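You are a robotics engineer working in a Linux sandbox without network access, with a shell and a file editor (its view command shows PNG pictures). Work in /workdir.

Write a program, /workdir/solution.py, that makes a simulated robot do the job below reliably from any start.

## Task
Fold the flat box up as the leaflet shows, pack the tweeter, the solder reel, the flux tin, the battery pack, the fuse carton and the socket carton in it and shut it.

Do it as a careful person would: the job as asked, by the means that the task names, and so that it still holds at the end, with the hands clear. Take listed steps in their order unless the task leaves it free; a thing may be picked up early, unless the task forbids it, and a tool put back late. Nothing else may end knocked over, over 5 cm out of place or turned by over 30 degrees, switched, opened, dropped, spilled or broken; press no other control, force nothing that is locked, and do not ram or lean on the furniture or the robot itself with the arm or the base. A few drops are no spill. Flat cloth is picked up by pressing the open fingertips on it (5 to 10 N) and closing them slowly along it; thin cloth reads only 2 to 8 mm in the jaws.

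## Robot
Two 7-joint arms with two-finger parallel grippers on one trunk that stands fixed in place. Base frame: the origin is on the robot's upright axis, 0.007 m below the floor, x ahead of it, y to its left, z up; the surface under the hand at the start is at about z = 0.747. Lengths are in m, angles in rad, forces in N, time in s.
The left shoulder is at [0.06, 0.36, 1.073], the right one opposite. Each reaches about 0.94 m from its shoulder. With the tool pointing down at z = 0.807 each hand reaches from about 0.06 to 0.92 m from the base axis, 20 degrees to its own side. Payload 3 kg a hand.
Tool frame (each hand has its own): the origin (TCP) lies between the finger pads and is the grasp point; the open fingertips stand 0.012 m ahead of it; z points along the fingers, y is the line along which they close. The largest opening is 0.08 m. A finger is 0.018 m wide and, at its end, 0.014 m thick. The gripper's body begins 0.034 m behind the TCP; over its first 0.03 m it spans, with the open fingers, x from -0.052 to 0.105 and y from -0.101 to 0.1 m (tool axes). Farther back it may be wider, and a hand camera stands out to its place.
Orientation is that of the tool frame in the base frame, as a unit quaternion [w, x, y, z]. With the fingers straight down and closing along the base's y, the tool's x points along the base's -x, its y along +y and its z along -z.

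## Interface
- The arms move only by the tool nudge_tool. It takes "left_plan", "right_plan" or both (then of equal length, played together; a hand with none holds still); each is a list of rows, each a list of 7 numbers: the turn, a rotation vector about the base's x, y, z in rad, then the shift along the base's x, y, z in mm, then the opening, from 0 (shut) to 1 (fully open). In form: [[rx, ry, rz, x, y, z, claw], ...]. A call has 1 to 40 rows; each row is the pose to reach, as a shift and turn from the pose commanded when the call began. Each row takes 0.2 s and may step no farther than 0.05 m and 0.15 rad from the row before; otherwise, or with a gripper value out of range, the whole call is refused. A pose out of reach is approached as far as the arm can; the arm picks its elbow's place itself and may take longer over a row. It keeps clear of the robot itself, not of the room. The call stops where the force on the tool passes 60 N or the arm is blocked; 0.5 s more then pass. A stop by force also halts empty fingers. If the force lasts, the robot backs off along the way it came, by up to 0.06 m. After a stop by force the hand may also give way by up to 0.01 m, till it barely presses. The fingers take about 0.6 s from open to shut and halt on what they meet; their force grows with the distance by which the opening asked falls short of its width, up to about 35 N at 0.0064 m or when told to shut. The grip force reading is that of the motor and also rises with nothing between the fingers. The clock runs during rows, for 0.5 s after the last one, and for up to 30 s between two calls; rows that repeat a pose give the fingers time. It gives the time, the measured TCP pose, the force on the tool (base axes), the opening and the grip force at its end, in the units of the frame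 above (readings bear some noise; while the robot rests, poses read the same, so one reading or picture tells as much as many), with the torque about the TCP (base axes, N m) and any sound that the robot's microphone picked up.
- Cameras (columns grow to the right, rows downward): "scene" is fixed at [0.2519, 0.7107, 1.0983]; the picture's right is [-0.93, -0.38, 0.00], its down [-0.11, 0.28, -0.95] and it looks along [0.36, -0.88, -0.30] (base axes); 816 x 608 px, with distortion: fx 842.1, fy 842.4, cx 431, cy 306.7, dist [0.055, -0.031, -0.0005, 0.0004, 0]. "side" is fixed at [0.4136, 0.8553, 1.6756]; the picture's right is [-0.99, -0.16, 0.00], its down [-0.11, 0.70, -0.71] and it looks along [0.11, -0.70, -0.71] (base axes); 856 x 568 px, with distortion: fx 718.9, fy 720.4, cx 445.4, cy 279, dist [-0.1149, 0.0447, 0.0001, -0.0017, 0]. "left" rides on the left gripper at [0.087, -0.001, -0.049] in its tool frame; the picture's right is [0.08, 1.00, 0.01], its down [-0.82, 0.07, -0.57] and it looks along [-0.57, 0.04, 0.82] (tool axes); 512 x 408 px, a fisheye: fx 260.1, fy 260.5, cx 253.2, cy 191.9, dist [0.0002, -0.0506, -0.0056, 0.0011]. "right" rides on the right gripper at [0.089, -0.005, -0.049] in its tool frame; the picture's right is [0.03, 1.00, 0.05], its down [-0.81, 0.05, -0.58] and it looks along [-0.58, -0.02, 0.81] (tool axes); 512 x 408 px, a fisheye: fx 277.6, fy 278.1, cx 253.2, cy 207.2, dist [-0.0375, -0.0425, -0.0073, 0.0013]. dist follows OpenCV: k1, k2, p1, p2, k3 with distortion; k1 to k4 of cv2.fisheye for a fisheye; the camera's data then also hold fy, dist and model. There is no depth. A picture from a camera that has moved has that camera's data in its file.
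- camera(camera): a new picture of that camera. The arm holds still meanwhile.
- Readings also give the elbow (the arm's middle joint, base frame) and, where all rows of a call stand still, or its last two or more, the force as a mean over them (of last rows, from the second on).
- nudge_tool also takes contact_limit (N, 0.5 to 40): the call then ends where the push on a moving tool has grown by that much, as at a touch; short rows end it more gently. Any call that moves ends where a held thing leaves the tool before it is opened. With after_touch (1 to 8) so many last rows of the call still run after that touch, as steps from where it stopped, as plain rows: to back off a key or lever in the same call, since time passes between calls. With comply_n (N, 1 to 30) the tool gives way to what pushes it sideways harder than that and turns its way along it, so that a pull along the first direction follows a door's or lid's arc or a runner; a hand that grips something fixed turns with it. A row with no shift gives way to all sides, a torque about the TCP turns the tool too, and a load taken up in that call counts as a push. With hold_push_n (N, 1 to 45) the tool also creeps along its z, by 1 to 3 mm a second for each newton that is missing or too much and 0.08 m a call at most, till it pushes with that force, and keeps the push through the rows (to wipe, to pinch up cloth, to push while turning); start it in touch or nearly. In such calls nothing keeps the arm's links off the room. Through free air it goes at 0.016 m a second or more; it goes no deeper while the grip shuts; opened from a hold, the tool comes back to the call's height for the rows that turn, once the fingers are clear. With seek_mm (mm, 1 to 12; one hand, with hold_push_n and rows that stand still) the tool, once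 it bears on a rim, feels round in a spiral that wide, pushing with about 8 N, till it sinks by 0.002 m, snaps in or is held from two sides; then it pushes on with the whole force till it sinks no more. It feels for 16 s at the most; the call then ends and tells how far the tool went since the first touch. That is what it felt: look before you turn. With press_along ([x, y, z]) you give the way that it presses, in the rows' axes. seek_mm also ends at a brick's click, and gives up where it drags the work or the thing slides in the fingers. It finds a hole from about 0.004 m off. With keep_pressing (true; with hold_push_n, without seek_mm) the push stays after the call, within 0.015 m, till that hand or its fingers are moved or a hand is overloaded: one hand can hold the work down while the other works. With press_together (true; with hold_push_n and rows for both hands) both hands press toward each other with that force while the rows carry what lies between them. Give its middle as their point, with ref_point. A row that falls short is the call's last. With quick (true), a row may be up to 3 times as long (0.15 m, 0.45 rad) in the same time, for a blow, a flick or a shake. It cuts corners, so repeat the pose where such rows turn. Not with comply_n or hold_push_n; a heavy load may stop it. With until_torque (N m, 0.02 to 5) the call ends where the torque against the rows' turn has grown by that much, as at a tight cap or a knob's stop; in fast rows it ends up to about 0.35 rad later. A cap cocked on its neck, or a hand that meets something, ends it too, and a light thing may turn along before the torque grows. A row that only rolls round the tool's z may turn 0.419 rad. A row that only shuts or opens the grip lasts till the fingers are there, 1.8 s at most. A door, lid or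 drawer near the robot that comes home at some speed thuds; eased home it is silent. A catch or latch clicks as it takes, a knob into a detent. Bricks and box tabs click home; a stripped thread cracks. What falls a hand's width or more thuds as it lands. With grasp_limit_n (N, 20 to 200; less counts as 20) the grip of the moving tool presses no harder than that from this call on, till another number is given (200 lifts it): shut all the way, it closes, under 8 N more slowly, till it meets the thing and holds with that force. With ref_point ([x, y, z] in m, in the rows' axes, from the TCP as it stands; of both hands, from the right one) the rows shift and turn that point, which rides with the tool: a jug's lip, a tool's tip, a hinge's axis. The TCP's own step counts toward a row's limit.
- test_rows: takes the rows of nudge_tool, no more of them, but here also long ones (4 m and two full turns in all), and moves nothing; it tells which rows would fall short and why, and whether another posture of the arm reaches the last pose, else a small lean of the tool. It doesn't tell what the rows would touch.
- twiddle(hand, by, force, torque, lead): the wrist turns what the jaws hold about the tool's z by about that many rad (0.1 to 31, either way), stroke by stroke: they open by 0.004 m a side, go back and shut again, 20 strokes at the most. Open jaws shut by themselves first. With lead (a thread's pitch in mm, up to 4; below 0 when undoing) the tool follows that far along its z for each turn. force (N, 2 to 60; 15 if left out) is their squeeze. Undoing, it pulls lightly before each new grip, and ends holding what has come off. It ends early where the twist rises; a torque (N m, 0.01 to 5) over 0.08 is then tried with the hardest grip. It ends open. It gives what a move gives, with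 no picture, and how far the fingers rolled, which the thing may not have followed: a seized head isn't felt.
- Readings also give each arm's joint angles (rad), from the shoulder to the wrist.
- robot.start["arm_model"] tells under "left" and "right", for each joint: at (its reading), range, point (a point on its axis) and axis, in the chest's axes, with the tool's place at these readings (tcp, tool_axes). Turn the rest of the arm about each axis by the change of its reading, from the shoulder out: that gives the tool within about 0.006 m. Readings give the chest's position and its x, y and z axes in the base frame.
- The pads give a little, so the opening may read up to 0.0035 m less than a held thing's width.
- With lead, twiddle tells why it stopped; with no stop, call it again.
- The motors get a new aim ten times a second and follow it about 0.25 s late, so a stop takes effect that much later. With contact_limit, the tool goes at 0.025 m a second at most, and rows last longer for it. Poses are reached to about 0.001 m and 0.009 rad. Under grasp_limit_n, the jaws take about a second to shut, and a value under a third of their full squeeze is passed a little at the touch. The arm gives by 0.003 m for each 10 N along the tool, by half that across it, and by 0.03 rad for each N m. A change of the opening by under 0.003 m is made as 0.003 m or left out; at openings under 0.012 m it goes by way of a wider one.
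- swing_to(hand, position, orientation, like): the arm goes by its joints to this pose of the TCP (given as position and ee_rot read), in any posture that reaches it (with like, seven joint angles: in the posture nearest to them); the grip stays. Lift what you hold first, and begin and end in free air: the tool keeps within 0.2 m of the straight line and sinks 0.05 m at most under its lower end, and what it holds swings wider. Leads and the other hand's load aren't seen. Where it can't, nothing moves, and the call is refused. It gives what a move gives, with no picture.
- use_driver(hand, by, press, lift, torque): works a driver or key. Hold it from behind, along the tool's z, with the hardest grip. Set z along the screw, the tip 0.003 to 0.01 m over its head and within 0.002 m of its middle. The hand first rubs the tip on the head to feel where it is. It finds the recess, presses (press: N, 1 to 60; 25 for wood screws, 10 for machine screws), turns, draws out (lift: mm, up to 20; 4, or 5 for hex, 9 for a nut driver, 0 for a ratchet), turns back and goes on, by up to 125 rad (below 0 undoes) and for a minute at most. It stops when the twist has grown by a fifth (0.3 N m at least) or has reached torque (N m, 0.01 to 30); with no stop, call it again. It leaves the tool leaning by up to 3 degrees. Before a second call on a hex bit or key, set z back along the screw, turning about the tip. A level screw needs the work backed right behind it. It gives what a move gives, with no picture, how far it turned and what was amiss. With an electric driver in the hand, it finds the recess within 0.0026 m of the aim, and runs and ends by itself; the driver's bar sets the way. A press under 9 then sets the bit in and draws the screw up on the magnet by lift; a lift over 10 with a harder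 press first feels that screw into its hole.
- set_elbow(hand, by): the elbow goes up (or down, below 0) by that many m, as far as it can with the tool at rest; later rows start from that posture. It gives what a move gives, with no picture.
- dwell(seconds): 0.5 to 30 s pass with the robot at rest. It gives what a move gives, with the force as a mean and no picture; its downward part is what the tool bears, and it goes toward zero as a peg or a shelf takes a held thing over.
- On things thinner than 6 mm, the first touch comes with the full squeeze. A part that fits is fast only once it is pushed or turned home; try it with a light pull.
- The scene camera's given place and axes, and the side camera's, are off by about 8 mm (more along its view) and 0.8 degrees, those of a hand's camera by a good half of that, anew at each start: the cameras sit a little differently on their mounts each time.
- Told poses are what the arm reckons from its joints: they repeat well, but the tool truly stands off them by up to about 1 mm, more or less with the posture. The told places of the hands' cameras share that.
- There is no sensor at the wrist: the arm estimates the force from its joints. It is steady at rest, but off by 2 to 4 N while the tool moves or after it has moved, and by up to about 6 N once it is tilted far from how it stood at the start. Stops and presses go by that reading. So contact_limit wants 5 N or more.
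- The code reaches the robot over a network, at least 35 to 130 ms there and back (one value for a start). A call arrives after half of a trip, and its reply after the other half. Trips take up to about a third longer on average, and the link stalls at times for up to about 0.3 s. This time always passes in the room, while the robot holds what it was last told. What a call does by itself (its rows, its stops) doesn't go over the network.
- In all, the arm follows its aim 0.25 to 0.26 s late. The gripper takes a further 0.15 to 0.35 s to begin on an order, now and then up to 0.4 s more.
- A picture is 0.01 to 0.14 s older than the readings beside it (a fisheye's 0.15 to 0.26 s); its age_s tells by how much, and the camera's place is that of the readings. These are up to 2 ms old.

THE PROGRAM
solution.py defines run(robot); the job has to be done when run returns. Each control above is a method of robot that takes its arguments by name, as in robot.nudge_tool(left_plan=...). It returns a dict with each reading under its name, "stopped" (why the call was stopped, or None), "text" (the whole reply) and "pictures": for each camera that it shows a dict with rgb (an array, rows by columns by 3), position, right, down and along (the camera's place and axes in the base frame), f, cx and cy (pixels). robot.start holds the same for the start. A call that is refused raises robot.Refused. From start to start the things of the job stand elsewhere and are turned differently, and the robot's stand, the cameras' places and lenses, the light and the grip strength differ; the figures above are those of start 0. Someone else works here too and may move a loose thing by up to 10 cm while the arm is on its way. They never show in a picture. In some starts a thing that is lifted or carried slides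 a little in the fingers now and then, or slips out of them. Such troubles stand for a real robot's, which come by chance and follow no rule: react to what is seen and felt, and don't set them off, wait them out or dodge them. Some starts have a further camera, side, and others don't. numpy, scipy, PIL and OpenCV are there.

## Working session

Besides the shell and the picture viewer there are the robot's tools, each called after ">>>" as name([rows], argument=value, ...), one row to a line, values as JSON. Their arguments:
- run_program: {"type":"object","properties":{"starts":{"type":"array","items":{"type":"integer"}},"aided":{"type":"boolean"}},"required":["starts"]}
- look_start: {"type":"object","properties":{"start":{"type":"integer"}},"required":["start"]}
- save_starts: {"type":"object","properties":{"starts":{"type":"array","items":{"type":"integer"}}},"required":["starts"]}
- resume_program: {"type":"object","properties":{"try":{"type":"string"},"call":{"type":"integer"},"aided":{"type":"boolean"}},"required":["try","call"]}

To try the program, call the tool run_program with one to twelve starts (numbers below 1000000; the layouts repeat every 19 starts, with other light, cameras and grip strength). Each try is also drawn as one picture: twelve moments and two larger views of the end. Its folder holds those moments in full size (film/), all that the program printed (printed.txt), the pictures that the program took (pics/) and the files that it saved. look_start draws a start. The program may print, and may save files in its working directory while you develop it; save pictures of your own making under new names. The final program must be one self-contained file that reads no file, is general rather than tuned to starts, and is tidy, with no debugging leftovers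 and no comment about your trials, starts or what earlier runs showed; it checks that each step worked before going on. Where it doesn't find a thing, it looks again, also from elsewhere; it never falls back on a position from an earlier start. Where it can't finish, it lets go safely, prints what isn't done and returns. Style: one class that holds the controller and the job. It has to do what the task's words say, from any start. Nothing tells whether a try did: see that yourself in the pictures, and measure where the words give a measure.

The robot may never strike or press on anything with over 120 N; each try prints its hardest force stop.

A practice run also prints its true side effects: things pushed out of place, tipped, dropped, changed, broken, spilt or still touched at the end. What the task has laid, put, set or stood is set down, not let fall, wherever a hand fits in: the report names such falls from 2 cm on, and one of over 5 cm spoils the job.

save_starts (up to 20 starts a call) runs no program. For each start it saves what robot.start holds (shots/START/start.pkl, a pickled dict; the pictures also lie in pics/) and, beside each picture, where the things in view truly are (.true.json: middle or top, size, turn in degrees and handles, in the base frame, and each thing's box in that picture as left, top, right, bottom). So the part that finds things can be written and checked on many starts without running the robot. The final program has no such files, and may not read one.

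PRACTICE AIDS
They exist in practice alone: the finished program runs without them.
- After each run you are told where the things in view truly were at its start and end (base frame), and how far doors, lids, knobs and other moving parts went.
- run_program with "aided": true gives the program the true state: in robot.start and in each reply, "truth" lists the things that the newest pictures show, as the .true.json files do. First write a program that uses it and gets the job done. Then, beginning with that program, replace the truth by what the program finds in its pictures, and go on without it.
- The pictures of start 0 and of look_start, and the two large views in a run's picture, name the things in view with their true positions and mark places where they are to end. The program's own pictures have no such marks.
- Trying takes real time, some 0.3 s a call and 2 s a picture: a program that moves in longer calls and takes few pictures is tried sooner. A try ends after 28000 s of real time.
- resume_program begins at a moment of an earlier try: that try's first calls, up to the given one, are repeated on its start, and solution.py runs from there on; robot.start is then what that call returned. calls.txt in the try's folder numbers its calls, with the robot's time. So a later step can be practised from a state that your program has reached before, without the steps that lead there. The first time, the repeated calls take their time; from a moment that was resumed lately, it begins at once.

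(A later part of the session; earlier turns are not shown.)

```bash
cd /workdir/dev; ls; wc -l job.py geo.py; cat job.py
```

```text
L
__pycache__
a.png
b.png
cam.py
cfg.py
drift.py
driver.py
ed.py
evp.py
fake.py
geo.py
jl.py
job.py
job_ctx6.py
kin.py
lib.py
m_scene.png
meet.pkl
mont.py
p.sh
pair.py
steps.py
summ.py
tr.py
tv.py
wrap.py
  752 job.py
  410 geo.py
 1162 total
from geo import *


# ---------------------------------------------------------------- poses of a hand
# A pose is (the place between the fingertips, the tool's axes, the opening).

TIP = 12.0  # from the TCP to the fingertips
FINGER = 13.5  # from a finger's pad to its back
NARROW, WIDE = 22, 80
SHOULDERS = {'left': np.array([60, 360, 0]), 'right': np.array([60, -360, 0])}
ELBOW_Y = {'left': 480, 'right': -340}

# sway and twist of a finger whose corners take turns to bite an edge and to raise it
WALK = [(0, 10), (10, 10), (10, 0), (10, -10), (-10, -10), (-10, 0), (-10, 10), (0, 10)]


def facing(heading, lean_x=0, lean_y=0):
    """Tool axes with the fingers down: where the camera's side heads, and how the hand leans toward x and y."""
    return turn(Y, lean_x) @ turn(X, -lean_y) @ turn(Z, heading) @ np.diag([1.0, -1, -1])


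def pose_to_base(frame, pose):
    tip, tool, gap = pose
    axes = axes_of(frame)
    return to_base(frame, tip), axes @ tool * [1, np.linalg.det(axes), 1], gap


def raised(pose, by):
    return pose[0] + by * Z, *pose[1:]


def opened(pose, gap):
    return *pose[:2], gap


def turn_between(a, b):
    return Rotation.from_matrix(b[1] @ a[1].T).as_rotvec()


def blend(a, b, share):
    return a[0] + (b[0] - a[0]) * share, turn(turn_between(a, b), np.degrees(share)) @ a[1], a[2] + (b[2] - a[2]) * share


def tcp_of(pose):
    return pose[0] - TIP * pose[1][:, 2]


def pusher(heading, through=(0, 0, 0), finger=1, usual_sway=0):
    """Poses that set one finger's back against the box, by its distance out from a point and its height."""
    upright = facing(heading)
    along, inward = upright[:, 0], finger * upright[:, 1]

    def pose(out, z, gap=WIDE, lean=0, sway=usual_sway, twist=0):
        tool = turn(np.cross(along, inward), twist) @ turn(np.cross(Z, inward), lean) @ turn(np.cross(along, Z), sway) @ upright
        return through - out * inward + z * Z - finger * (FINGER + gap / 2) * tool[:, 1], tool, gap

    return pose


def on_face(crease, radius, angle):
    """Distance out and height of a point on the outer face of a panel that is folded by this angle."""
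    return crease + radius * cosd(angle) + CARD / 2 * sind(angle), radius * sind(angle) + CARD / 2 * (1 - cosd(angle))


def on_lid(back, lid, along, inside):
    """y and z of a point that rides on the lid."""
    slope = back + lid
    return (81.5 + 45 * cosd(back) + along * cosd(slope) - inside * sind(slope),
            CARD / 2 + 45 * sind(back) + along * sind(slope) + inside * cosd(slope))


def at_near_wing(out, back, lid):
    """A finger's back holds the near wing in."""
    tool = turn(Z, -20) @ facing(-90, np.interp(back + lid, (100, 150), (25, 16)))
    return np.array([out, *on_lid(back, lid, 122, 20)]) - tool @ [9, FINGER + WIDE / 2, 0], tool, WIDE


def astride_far_wing(out, back, lid, along=122, slant=15):
    """One pad holds the far wing in, while the other fingertip bears on the lid."""
    rise = min(90, 180 - back - lid)
    across = np.array([cosd(slant), sind(slant) * sind(rise), sind(slant) * cosd(rise)])
    down = unit(across * across[2] - Z)
    tool = np.column_stack([np.cross(across, down), across, down])
    bearing = np.array([WIDE * cosd(slant) - out, *on_lid(back, lid, along, -CARD / 2)])
    return bearing + tool @ [9, -WIDE / 2, 0], tool, WIDE


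def room(obstacles, pose):
    """How far the hand stays from the obstacles, which are given by points on their tops."""
    tip, tool, gap = pose
    near = obstacles[(np.linalg.norm((obstacles - tip)[:, :2], axis=1) < 180) & (obstacles[:, 2] > tip[2] - .5)]
    points = (np.concatenate([np.minimum(near, [np.inf, np.inf, tip[2] + up]) for up in (15, 55, 130)]) - tip) @ tool
    points[:, 1] = abs(points[:, 1])
    blocks = [((-9, gap / 2, -46), (9, gap / 2 + FINGER, 0)), ((-10, gap / 2, -46), (10, gap / 2 + 28, -28)),
              ((-32, 0, -300), (32, 101, -46)), ((-55, 0, -300), (114, 35, -46))]
    return min(np.linalg.norm(points - np.clip(points, *block), axis=1).min(initial=99) for block in blocks)


def arm_points(model, joints):
    """Three points that ride on the tool, and the elbow, for these joint angles."""
    points = np.array(model['tcp']) + np.eye(3) / 5
    for k in range(6, -1, -1):
        pivot = np.array(model['point'][k])
        points = (np.array([*points, *[pivot] * (k == 3)]) - pivot) @ turn(model['axis'][k], np.degrees(joints[k] - model['at'][k])).T + pivot
    return 1000 * points


def from_shoulder(hand, points):
    """How far these points lie from a shoulder, seen from above, and the heading back to it."""
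    x, y, _ = np.moveaxis(SHOULDERS[hand] - points[..., :3], -1, 0)
    return np.hypot(x, y), np.degrees(np.arctan2(y, x))


def rim_of(frame, size):
    """Points round the top of a part, which is a disc where its length and width agree."""
    ring = np.array([[cosd(a), sind(a), 2] for a in range(0, 360, 15)])
    if size[0] != size[1]:
        ring[:, :2] /= abs(ring[:, :2]).max(1, keepdims=True)
    return to_base(frame, ring * size / 2)


# half width, least y and greatest y of the room that box and fingers need on the bench, and the hands above it
MOVING_ZONES = [(145, -180, 322), (15, -234, 376)]
FOLDING_ZONES = MOVING_ZONES + [(200, -50, 50), (190, 170, 270)], [(272, -70, 70), (260, 150, 290), (60, -330, 470)]
SHUTTING_ZONES = [(140, -90, 330)], [(200, -150, 420)]


def within(zones, frame, points, margin):
    x, y, _ = np.moveaxis(to_frame(frame, points), -1, 0)
    return np.any([np.hypot(np.maximum(abs(x) - half, 0), y - np.clip(y, low, high)) < margin
                   for half, low, high in zones], axis=0)


# the angles between which creases come to rest
UPRIGHT = dict.fromkeys(('side+', 'side-'), (68, 100))
LATCHED = {**dict.fromkeys(('front', 'side+', 'side-', 'front ear+', 'front ear-'), (70, 110)), 'top': (55, 105), 'inner': (75, 125)}
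SHUT = dict.fromkeys(('back', 'lid', 'flap', 'wing+', 'wing-'), (70, 110))

ROUGH_SIZE = np.array([56, 56, 23])  # holds any part, however it is turned
# where each part is to lie in the box, and the heading that keeps the fingers clear of the ears there
SLOTS = {'tweeter': (50, 40, 35), 'solder reel': (-50, 40, -35), 'flux tin': (0, 42, 0),
         'battery pack': (0, -22, 0), 'fuse carton': (59, -22, 0), 'socket carton': (-59, -22, 0)}


class Job:
    """Folds the box, packs it and shuts it. Lengths are in mm and angles in degrees.

    In the box's frame, y points to the lid and x to the robot. The fore hand is the one at the front wall,
    the aft hand the one at the lid. A step that goes wrong raises RuntimeError.
    """

    def __init__(self, robot):
        self.robot, self.reply, self.arms = robot, robot.start, robot.start['arm_model']
        self.aim = {hand: self.measured(hand) for hand in HANDS}
        self.heard = ''
        self.seats = {hand: np.zeros(6) for hand in HANDS}
        self.whites = {hand: np.ones(3) for hand in HANDS}
        self.fore, self.aft = HANDS
        self.box = self.station = self.bench = self.wood = self.heights = None
        self.angles = dict.fromkeys(PANELS, 0.0)
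        self.views, self.parts, self.at_hand = [], {}, {}

    # ------------------------------------------------------------ controller

    def measured(self, hand):
        w, *xyz = self.reply[hand + '_ee_rot']
        tool = Rotation.from_quat([*xyz, w]).as_matrix()
        return 1000 * np.array(self.reply[hand + '_position']) + TIP * tool[:, 2], tool, 1000 * self.reply[hand + '_finger_gap']

    def move(self, ways, step=40, **options):
        """Takes the hands, in time with each other, through their poses in the base frame; step is a row's length."""
        rows, last, self.views = [], self.aim, []
        for k in range(max(map(len, ways.values()))):
            goal = {hand: way[min(k, len(way) - 1)] for hand, way in ways.items()}
            count = max(max(np.linalg.norm(goal[hand][0] - last[hand][0]) / step,
                            np.linalg.norm(turn_between(last[hand], goal[hand])) / .145) for hand in ways)
            rows += [{hand: blend(last[hand], goal[hand], share) for hand in ways}
                     for share in np.linspace(0, 1, int(count - 1e-6) + 2)[1:]]
            last = goal
        for first in range(0, len(rows), 40):
            part = rows[first:first + 40]
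            plans = {hand + '_plan': [np.r_[turn_between(self.aim[hand], row[hand]), tcp_of(row[hand]) - tcp_of(self.aim[hand]),
                                            np.clip(row[hand][2] / WIDE, 0, 1)].tolist() for row in part] for hand in ways}
            self.reply = self.robot.nudge_tool(**plans, **options)
            self.aim.update(part[-1])
            self.heard += ''.join(line for line in self.reply['text'].splitlines() if line.startswith('heard'))
            if self.reply['stopped'] or 'out of reach' in self.reply['text']:
                self.aim = {hand: opened(self.measured(hand), self.aim[hand][2]) for hand in HANDS}
                raise RuntimeError(self.reply['stopped'] or 'out of reach')

    def work(self, ways, step=40, **options):
        """As move, with the poses in the box's frame."""
        self.move({hand: [pose_to_base(self.box, pose) for pose in way] for hand, way in ways.items()}, step, **options)

    def lower(self, poses):
        """Lowers the hands to their poses, feeling for anything in the way."""
        self.move({hand: [raised(pose, 28)] for hand, pose in poses.items()}, 11)
        self.move({hand: [pose] for hand, pose in poses.items()}, 5, contact_limit=12)

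    def hover(self, poses):
        """Brings the hands over their poses, clear of the work."""
        self.move({hand: [raised(pose, self.box[2] + 95 - pose[0][2])] for hand, pose in poses.items()})
        for hand in poses:
            self.tuck_elbow(hand)

    def come_down(self, poses):
        """Brings the hands from above to these poses in the box's frame."""
        poses = {hand: pose_to_base(self.box, pose) for hand, pose in poses.items()}
        self.hover(poses)
        self.lower(poses)

    def rise(self):
        """Lets go and lifts both hands straight up, clear of the work."""
        self.move({hand: [raised(opened(pose, min(self.measured(hand)[2] + 10, WIDE)), by)
                          for by in (0, 0, 0, max(self.box[2] + 110 - pose[0][2], 0))]
                   for hand, pose in self.aim.items()}, 12, grasp_limit_n=200)

    def tuck_elbow(self, hand, slack=None):
        """In free air, brings an elbow back to where it keeps off the other arm and the wall; in stages, lest the hand stray."""
        def misfit(angles):
            *points, elbow = arm_points(self.arms[hand], angles)
            return np.r_[(points - held).ravel(), (elbow[1] - ELBOW_Y[hand]) / (slack or ELBOW_Y['w'] if hand == 'left' else 100), (angles - plain)[:5:2]]

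        joints = np.array(self.reply[hand + '_joint angles'])
        held, plain = arm_points(self.arms[hand], joints)[:3], np.array([.2, .4, .1, 2.2, 0, .6, joints[6]])
        goal = least_squares(misfit, plain, ftol=1e-3).x
        *xyz, w = Rotation.from_matrix(self.aim[hand][1]).as_quat().tolist()
        for like in np.linspace(joints, goal, int(abs(goal - joints).max() / .45 + 1.35))[1:]:
            self.reply = self.robot.swing_to(hand=hand, position=(tcp_of(self.aim[hand]) / 1000).tolist(),
                                             orientation=[w, *xyz], like=like.tolist())

    def wait(self, seconds):
        self.reply = self.robot.dwell(seconds=seconds)

    def achieve(self, task, step, *arguments):
        """Repeats a step, which looks before it acts, till it finds that nothing is left for it to do."""
        for _ in range(7):
            try:
                if step(*arguments):
                    return
            except (RuntimeError, self.robot.Refused) as setback:
                print(f'Setback in {task}: {setback}')
                with suppress(RuntimeError):
                    self.rise()
        raise TimeoutError(f'{task} failed')

    def look_from(self, poses):
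        self.move({hand: [pose] * 3 for hand, pose in poses.items()})
        views = []
        for hand in poses:
            pose = self.measured(hand)
            picture = self.robot.camera(camera=hand)['pictures'][hand]
            views.append({**make_view(picture, tcp_of(pose), *pose[1:], self.seats[hand]), 'white': self.whites[hand]})
        for hand in poses:
            self.tuck_elbow(hand, 100)
        return views

    # ------------------------------------------------------------ finding things

    def look_around(self):
        views = []
        for x, y, z, heading, tilt in ((450, 300, 1070, 0, 15), (600, 270, 1050, 25, 20), (520, 170, 1020, -65, 5)):
            views += self.look_from({hand: (np.array([x, s * y, z]), turn(Z, s * heading) @ facing(180, tilt), WIDE)
                                     for hand, s in zip(HANDS, (1, -1))})
        return views

    def gauge_height(self):
        """Feels for the blank's top with both hands."""
        heights = []
        poses = {self.fore: (np.array([0, -115, 14]), facing(0), 0), self.aft: (np.array([-60, 200, 14]), facing(0), 0)}
        self.come_down(poses)
        for depth in range(3, 34, 3):
            self.work({hand: [raised(pose, -depth)] for hand, pose in poses.items()})
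            for hand in list(poses):
                if self.measured(hand)[0][2] > self.aim[hand][0][2] + 2.5:
                    heights.append(self.measured(hand)[0][2] - CARD)
                    del poses[hand]
            if not poses:
                self.box[2] = np.mean(heights)
                return self.rise()
        raise RuntimeError('the blank was not felt')

    def survey(self):
        """Finds the blank, which also serves to calibrate the cameras, and charts the bench."""
        views = self.look_around()
        self.box = find_box(views[2:], np.array([600, 0, 740, 180.0]), self.angles, (220, 300), np.arange(-90, 270, 6))
        self.box = fit_box(views, self.box, self.angles, calibrate=True)[0]
        if agreement(views, self.box, self.angles) < .75:
            raise RuntimeError('the flat box was not found')
        self.fore, self.aft = HANDS if cosd(self.box[3]) < 0 else HANDS[::-1]
        self.gauge_height()
        self.box = fit_box(views, self.box, self.angles, calibrate=True, level=False, reaches=(6, 4, 3))[0]
        card = to_base(self.box, lattice(np.linspace(-80, 80, 9), np.linspace(-160, 260, 20), [CARD])[:, :, 0])
        for k, hand in enumerate(HANDS):
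            self.whites[hand][:] = np.nanmedian([sample(view['rgb'], project(view, card)) for view in views[k::2]], axis=(0, 1, 2))
        self.wood, self.bench, self.heights = chart_bench(views, self.box)
< truncated lines 328-517 >
...hold[self.fore]] * 4}, grasp_limit_n=20)
        else:
            hold = beside(-2.5, 1)
            self.come_down(beside(8, 5))
            self.work({hand: [beside(8, 1)[hand], hold[hand]] for hand in HANDS}, 4)
        frames = np.linspace(self.box, self.station, 21)
        self.move({hand: [pose_to_base(frame, pose) for frame in frames] for hand, pose in hold.items()}, 10)
        self.box = frames[-1]
        if self.aft in hold:
            self.work({hand: [beside(13, 2)[hand]] for hand in HANDS})
        self.rise()

    def move_back(self):
        """Moves the packed box to where a hand has room to lean toward the robot."""
        self.station = min((self.station + [by, 0, 0, 0] for by in (0, *range(20, 130, 10))),
                           key=lambda place: abs(place[0] - 560) + self.clutter(place, *SHUTTING_ZONES))
        return self.slide_box()

    # ------------------------------------------------------------ folding

    def pin(self, hand, pose, force=20):
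        """Holds the box down, with fingertips that touch it in this pose."""
        self.come_down({hand: raised(pose, 5)})
        unloaded = self.reply[hand + '_contact_force'][2]
        self.work({hand: [raised(pose, -9)]}, 4)
        missing = force + unloaded - self.reply[hand + '_contact_force'][2]
        if missing > 3:
            self.work({hand: [raised(pose, -9 - min(missing / 1.7, 8))]}, 4)

    def crease(self, spans, fold, *arguments):
        """Makes a fold, till its creases are seen to rest within these spans."""
        self.inspect()
        if self.at_hand and all(low < self.angles[name] < high for name, (low, high) in spans.items()):
            self.at_hand = {}
            return True
        if (abs(self.box - self.station) > [25, 40, 9, 9]).any():
            self.achieve('moving the box within reach', self.slide_box)
        self.at_hand = spans
        fold(*arguments)

    def raise_edge(self, hand, pose, crease, length, top=48, tilt=3):
        """Walks a flat panel's edge up the back of a finger, and swings the panel up by it.

        Short panels need a firm push, which is gauged by how far the arm flexes.
        """
        edge, flex = crease + length, np.clip(280 / length, 3, 5.5)
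        bite = 2 * flex
        self.come_down({hand: pose(edge + 8, 4, NARROW)})
        self.work({hand: [pose(edge + 8, -1, NARROW, 4, 0), pose(edge - 6, -1, NARROW, 4, 0), pose(edge - 6, 2, NARROW, 0, 0)]}, 4)
        for _ in range(3 if length < 50 else 2):
            self.work({hand: [pose(edge - bite + abs(twist) / 10, 2, NARROW, sway=sway + tilt, twist=twist) for sway, twist in WALK]})
            bite += np.clip(2 * (flex - np.linalg.norm((self.measured(hand)[0] - self.aim[hand][0])[:2])), 0, flex / 2)
        arc = [pose(crease + length * cosd(angle) - np.interp(angle, (20, 48), (bite, 7.5)),
                    max(2, length * sind(angle) - 6 - length / 45), NARROW, sway=0)
               for angle in (0, 14, *range(20, top, 10), top)]
        self.work({hand: arc}, max(3, length / 14))

    def side_pusher(self, hand, y, stagger=0, swivel=0):
        """The left hand takes the near side and the right hand the far one; they lean apart, for their wrists to pass."""
        mirror, s = (1 if each == 'left' else -1 for each in (self.fore, hand))
        return pusher(mirror * (swivel - 90 * s), (y - mirror * s * stagger) * Y, mirror, -13)

    def fold_side(self, s, y, crease, length):
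        """Folds up a side wall or a wing with one hand, while the other holds the blank down across from it."""
        hand, other = HANDS[::s]
        push, hold = self.side_pusher(hand, y, 28), self.side_pusher(other, y, 48, 20)(52, CARD + 1, lean=2.5)
        ready = {each: [self.side_pusher(each, y, 70)(135 - gap / 2, 90, gap)] for each, gap in ((hand, NARROW), (other, WIDE))}
        self.work(ready)
        for each in HANDS:
            self.tuck_elbow(each)
        self.pin(other, hold, 28)
        self.raise_edge(hand, push, crease, length, tilt=-3)
        self.move({hand: [opened(self.aim[hand], WIDE)] * 6})
        self.work({hand: [push(crease + 33, length - 14, NARROW)] * 3}, 8)
        self.work({hand: [push(crease + 35, 55, NARROW)] + ready[hand], other: [raised(hold, 55)] + ready[other]}, 20)

    def set_sides(self):
        """Bends both side walls far over, so that they spring back upright."""
        push = {hand: self.side_pusher(hand, 0) for hand in HANDS}
        self.come_down({hand: pose(139, 25, NARROW) for hand, pose in push.items()})
        self.work({hand: [pose(120, 26, NARROW), pose(88, 26)] for hand, pose in push.items()}, 5)
        self.work({hand: [pose(*on_face(96.5, 36, angle), lean=-6) for angle in (135, 144, 153)] for hand, pose in push.items()}, 5)
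        self.wait(4)
        self.work({hand: [pose(76, 52, lean=-6), pose(90, 95)] for hand, pose in push.items()}, 10)

    def pin_floor(self):
        self.pin(self.aft, (np.array([0, 60, CARD + 2]), facing(90, 0, 14), WIDE))

    def pin_front_wall(self, x):
        self.pin(self.fore, (np.array([x, -78, 50]), facing(-90, 0, -14), WIDE))

    def fold_ear(self, s, end, top):
        """Swings an ear in with the shut fingers, far enough that it springs back square; end is -1 at the front."""
        hand = self.fore if end < 0 else self.aft
        hinge = np.array([s * (98.5 - 1.5 * end), end * 78.4, 24])

        def pose(angle, off=0):
            along, behind = np.array([-s * sind(angle), end * cosd(angle), 0]), np.array([s * cosd(angle), end * sind(angle), 0])
            off += 4.5 + 11 * abs(cosd(angle)) + 6 * abs(sind(angle))
            return hinge + 42 * along + off * behind, facing(90 * end, 0, 10 * end), 0

        if end < 0:
            self.pin_floor()
        else:
            self.pin_front_wall(-20 * s)
        self.come_down({hand: pose(0, 8)})
        self.work({hand: [pose(angle) for angle in np.linspace(0, top, 11)]}, 12)
        self.wait(4)
        self.work({hand: [pose(angle) for angle in np.linspace(top, 70, 5)] + [raised(pose(70), 60)]}, 20)
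        self.rise()

    def fold_front(self):
        """Raises the front wall, rolls the inner wall over the ears and presses its tabs home."""
        push = pusher(0, finger=-1)
        self.pin_floor()
        if self.angles['front'] < 25:
            self.raise_edge(self.fore, push, 81.5, 95.5, 68)
            way = [(79, 86, 0), (62, 84, 0), (52, 75, 0), (51, 66, -4)]
        else:
            self.come_down({self.fore: push(135, 56)})
            way = [(75, 60, 0), (58, 60, -4)]
        self.work({self.fore: [push(out, z, lean=lean) for out, z, lean in way + [(46, 57, -8), (42, 50, -10), (36, 48, -10)]]}, 6)
        self.work({self.aft: [((0, 70, 20), facing(90, 0, 14), WIDE), ((0, 200, 100), facing(90), WIDE)]}, 15)
        for out, z, lean, sway in ((49.5, 36, -5, 0), (49, 22, 0, 0), (55, 16, 0, 6), (63.5, 13, 0, 12), (70, 12, 0, 15)):
            self.squeeze([push(out - FINGER, z, 84.5 - out, lean, sway)])
        grip = np.array([0, -78, 12]), facing(0, -15), 0
        self.heard = ''
        self.squeeze([grip] * 4, grasp_limit_n=20)
        for depth in (5, 9, 12, 14, 16, 18, 20):
            if self.heard.count('click') < 2:
                self.squeeze([raised(grip, -depth)])
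        self.squeeze([raised(grip, -2)])
        self.squeeze([opened(grip, WIDE), raised(opened(grip, WIDE), 25)], grasp_limit_n=200)
        self.rise()

    def squeeze(self, way, **options):
        """Moves the fore hand slowly about the double wall, whose giving way reads as a lost grip."""
        for _ in range(3):
            try:
                return self.work({self.fore: way}, 4, **options)
            except RuntimeError as stop:
                if 'left the tool' not in str(stop):
                    raise

    def fold_back(self):
        """Raises the back wall by the lid."""
        corner = pusher(0, -112 * X)

        def by_wing(out, z, gap=WIDE, lean=0, sway=0, twist=0):
            return corner(out, z, np.interp(z, (25, 70), (gap, WIDE)), lean, sway + 6 * min(z / 110, 1), twist - 17 * max(1 - z / 130, 0))

        self.pin_front_wall(0)
        self.raise_edge(self.aft, by_wing, 81.5, 186.5, 30)
        self.work({self.aft: [by_wing(77.5 + 185 * cosd(angle), 187 * sind(angle) - 25) for angle in (42, 54, 65, 75, 85)]}, 12)
        over = [corner(*on_lid(back, lid, along, -CARD / 2), lean=lean, sway=6) for back, lid, along, lean in (
            (30, 15, 140, 0), (45, 15, 135, 0), (60, 28, 125, 0), (68, 32, 118, 0), (76, 34, 110, -5), (84, 36, 105, -10), (90, 41, 105, -10))]
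        self.work({self.aft: over[3:]}, 10)
        self.work({self.aft: over[-2::-1] + [corner(260, 150), corner(260, 240)]}, 20)
        self.rise()

    def lay_out_lid(self):
        """Lays the lid on the bench again, for its wings and flap."""
        push = pusher(0, -45 * X)
        arc = [push(radius * cosd(angle) - 25.5, CARD + radius * sind(angle)) for angle, radius in (
            (80, 212), (65, 208), (50, 200), (35, 192), (20, 190), (8, 190), (2, 190))]
        self.work({self.aft: [push(10, 255)]})
        self.pin_front_wall(0)
        self.work({self.aft: arc}, 20)
        self.work({self.aft: [push(164.5, 1)]}, 4)
        self.wait(4)
        self.work({self.aft: arc[-2:2:-1]}, 20)
        self.rise()

    def fold_flap(self):
        """Bends the lid's flap far over, so that it springs back square."""
        push, hold = pusher(0, -35 * X), (np.array([-10, 150, CARD + 2]), facing(-90, 0, -12), WIDE)
        self.work({self.aft: [push(327, 120, NARROW)]})
        self.tuck_elbow(self.aft)
        self.pin(self.fore, hold)
        self.raise_edge(self.aft, push, 279.6, 39.4)
        arc = [push(*on_face(279.6, 31, angle)) for angle in (70, 90, 110, 125, 140, 150)]
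        self.work({self.aft: arc[2:]}, 4)
        self.work({self.fore: [raised(hold, 20), ((-10, 120, 90), *hold[1:]), ((0, -40, 90), *hold[1:])]}, 15)
        self.work({self.aft: [push(*on_face(279.6, 31, 164))]}, 3)
        self.wait(4)
        self.work({self.aft: arc[::-1] + [push(305, 80)]}, 8)

    # ------------------------------------------------------------ packing and shutting

    def stowed(self, name):
        """Whether a part was last seen on the box's floor, clear of the other parts and of the slots yet to be filled."""
        places = {part: to_frame(self.box, place[:3])[:2] for part, (place, _) in self.parts.items()}
        inside = {part: place for part, place in places.items() if (abs(place) < [85, 66]).all()}
        return name in inside and all(np.linalg.norm(inside[name] - inside.get(other, SLOTS[other][:2])) > (33 if other in inside else 43)
                                      for other in PARTS if other != name)

    def stow(self, name):
        hand = self.sight(name)
        if self.stowed(name):
            return True
        if self.take(hand, name):
            x, y, heading = SLOTS[name]
            z = self.aim[hand][0][2] - self.box[2] + CARD
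            self.carry(hand, name, pose_to_base(self.box, ((x, y, z), facing(heading), 0)))
        else:
            self.set_aside(hand, name)

    def pack(self):
        """Packs the parts that are not seen in the box."""
        view = self.close_up(self.fore, self.box)
        missing = [name for name in PARTS if not (self.stowed(name) and self.refit(view, name, 55) and self.stowed(name))]
        for name in missing:
            self.inspect()
            self.achieve(f'packing the {name}', self.stow, name)
        return not missing

    def raise_lid(self):
        """Swings the lid up by its end, and then by its face, till the back wall stands."""
        tip, tool, _ = astride_far_wing(122, 90, 0)
        self.come_down({self.aft: (np.array([tip[0], 304, 4]), tool, WIDE)})
        self.pin_front_wall(0)
        self.work({self.aft: [((tip[0], 79.5 + 198 * cosd(angle), max(199 * sind(angle) - min(15 + angle / 2, 38), 4)), tool, WIDE)
                              for angle in (0, 8, 15, 25, 35, 50, 65, 80)]}, 10)
        self.work({self.aft: [astride_far_wing(122, *bend) for bend in ((62, 28), (72, 32, 118), (80, 38, 110), (88, 42, 85))]}, 10)
        self.wait(4)
        self.work({self.aft: [astride_far_wing(122, 78, 37, 112), astride_far_wing(122, 68, 32)]}, 20)

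    def shut(self):
        """Lowers the lid with both wings held in, and presses it home."""
        def both(out, *bends):
            return {self.fore: [at_near_wing(out, *bend) for bend in bends], self.aft: [astride_far_wing(out, *bend) for bend in bends]}

        self.raise_lid()
        self.work({self.fore: [((0, -78, 70), facing(-90, 0, -14), WIDE), ((150, -100, 120), facing(-100, 15), WIDE),
                               at_near_wing(128, 68, 32)]})
        self.work(both(122, (68, 32)))
        self.work(both(85, (68, 32)), 4)
        self.work(both(85, (72, 48), (76, 60), (80, 72), (82, 80), (85, 82)), 8)
        self.work(both(100, (85, 82)), 6)
        self.work({self.fore: [at_near_wing(125, 83, 76)], self.aft: [astride_far_wing(100, 85, 82, slant=0)]})
        home = astride_far_wing(100, 90, 90, slant=0)
        self.work({self.aft: [home, raised(home, -4)]}, 3)
        self.wait(4)
        self.rise()

    # ------------------------------------------------------------ the job

    def steps(self):
        return [('finding the box', self.survey),
                ('moving the box within reach', self.slide_box),
                ('folding the near side', self.crease, {'side+': (33, 70)}, self.fold_side, 1, 0, 96.5, 45.5),
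                ('folding the far side', self.crease, {'side-': (33, 70)}, self.fold_side, -1, 0, 96.5, 45.5),
                ('setting the sides upright', self.crease, UPRIGHT, self.set_sides),
                ('folding the near front ear', self.crease, {'front ear+': (60, 100)}, self.fold_ear, 1, -1, 138),
                ('folding the far front ear', self.crease, {'front ear-': (60, 100)}, self.fold_ear, -1, -1, 138),
                ('locking the front wall', self.crease, LATCHED, self.fold_front),
                ('folding the near back ear', self.crease, {'back ear+': (70, 114)}, self.fold_ear, 1, 1, 157),
                ('folding the far back ear', self.crease, {'back ear-': (70, 114)}, self.fold_ear, -1, 1, 157),
                ('raising the back wall', self.crease, {'back': (18, 62), 'lid': (0, 38)}, self.fold_back),
                ('laying out the lid', self.crease, {'back': (-10, 16), 'lid': (-6, 22)}, self.lay_out_lid),
                ('folding the near wing', self.crease, {'wing+': (40, 72)}, self.fold_side, 1, 220, 92, 38),
                ('folding the far wing', self.crease, {'wing-': (40, 72)}, self.fold_side, -1, 220, 92, 38),
                ('folding the flap', self.crease, {'flap': (74, 114)}, self.fold_flap),
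                ('packing the parts', self.pack),
                ('moving the box back', self.move_back),
                ('shutting the lid', self.crease, SHUT, self.shut)]
```

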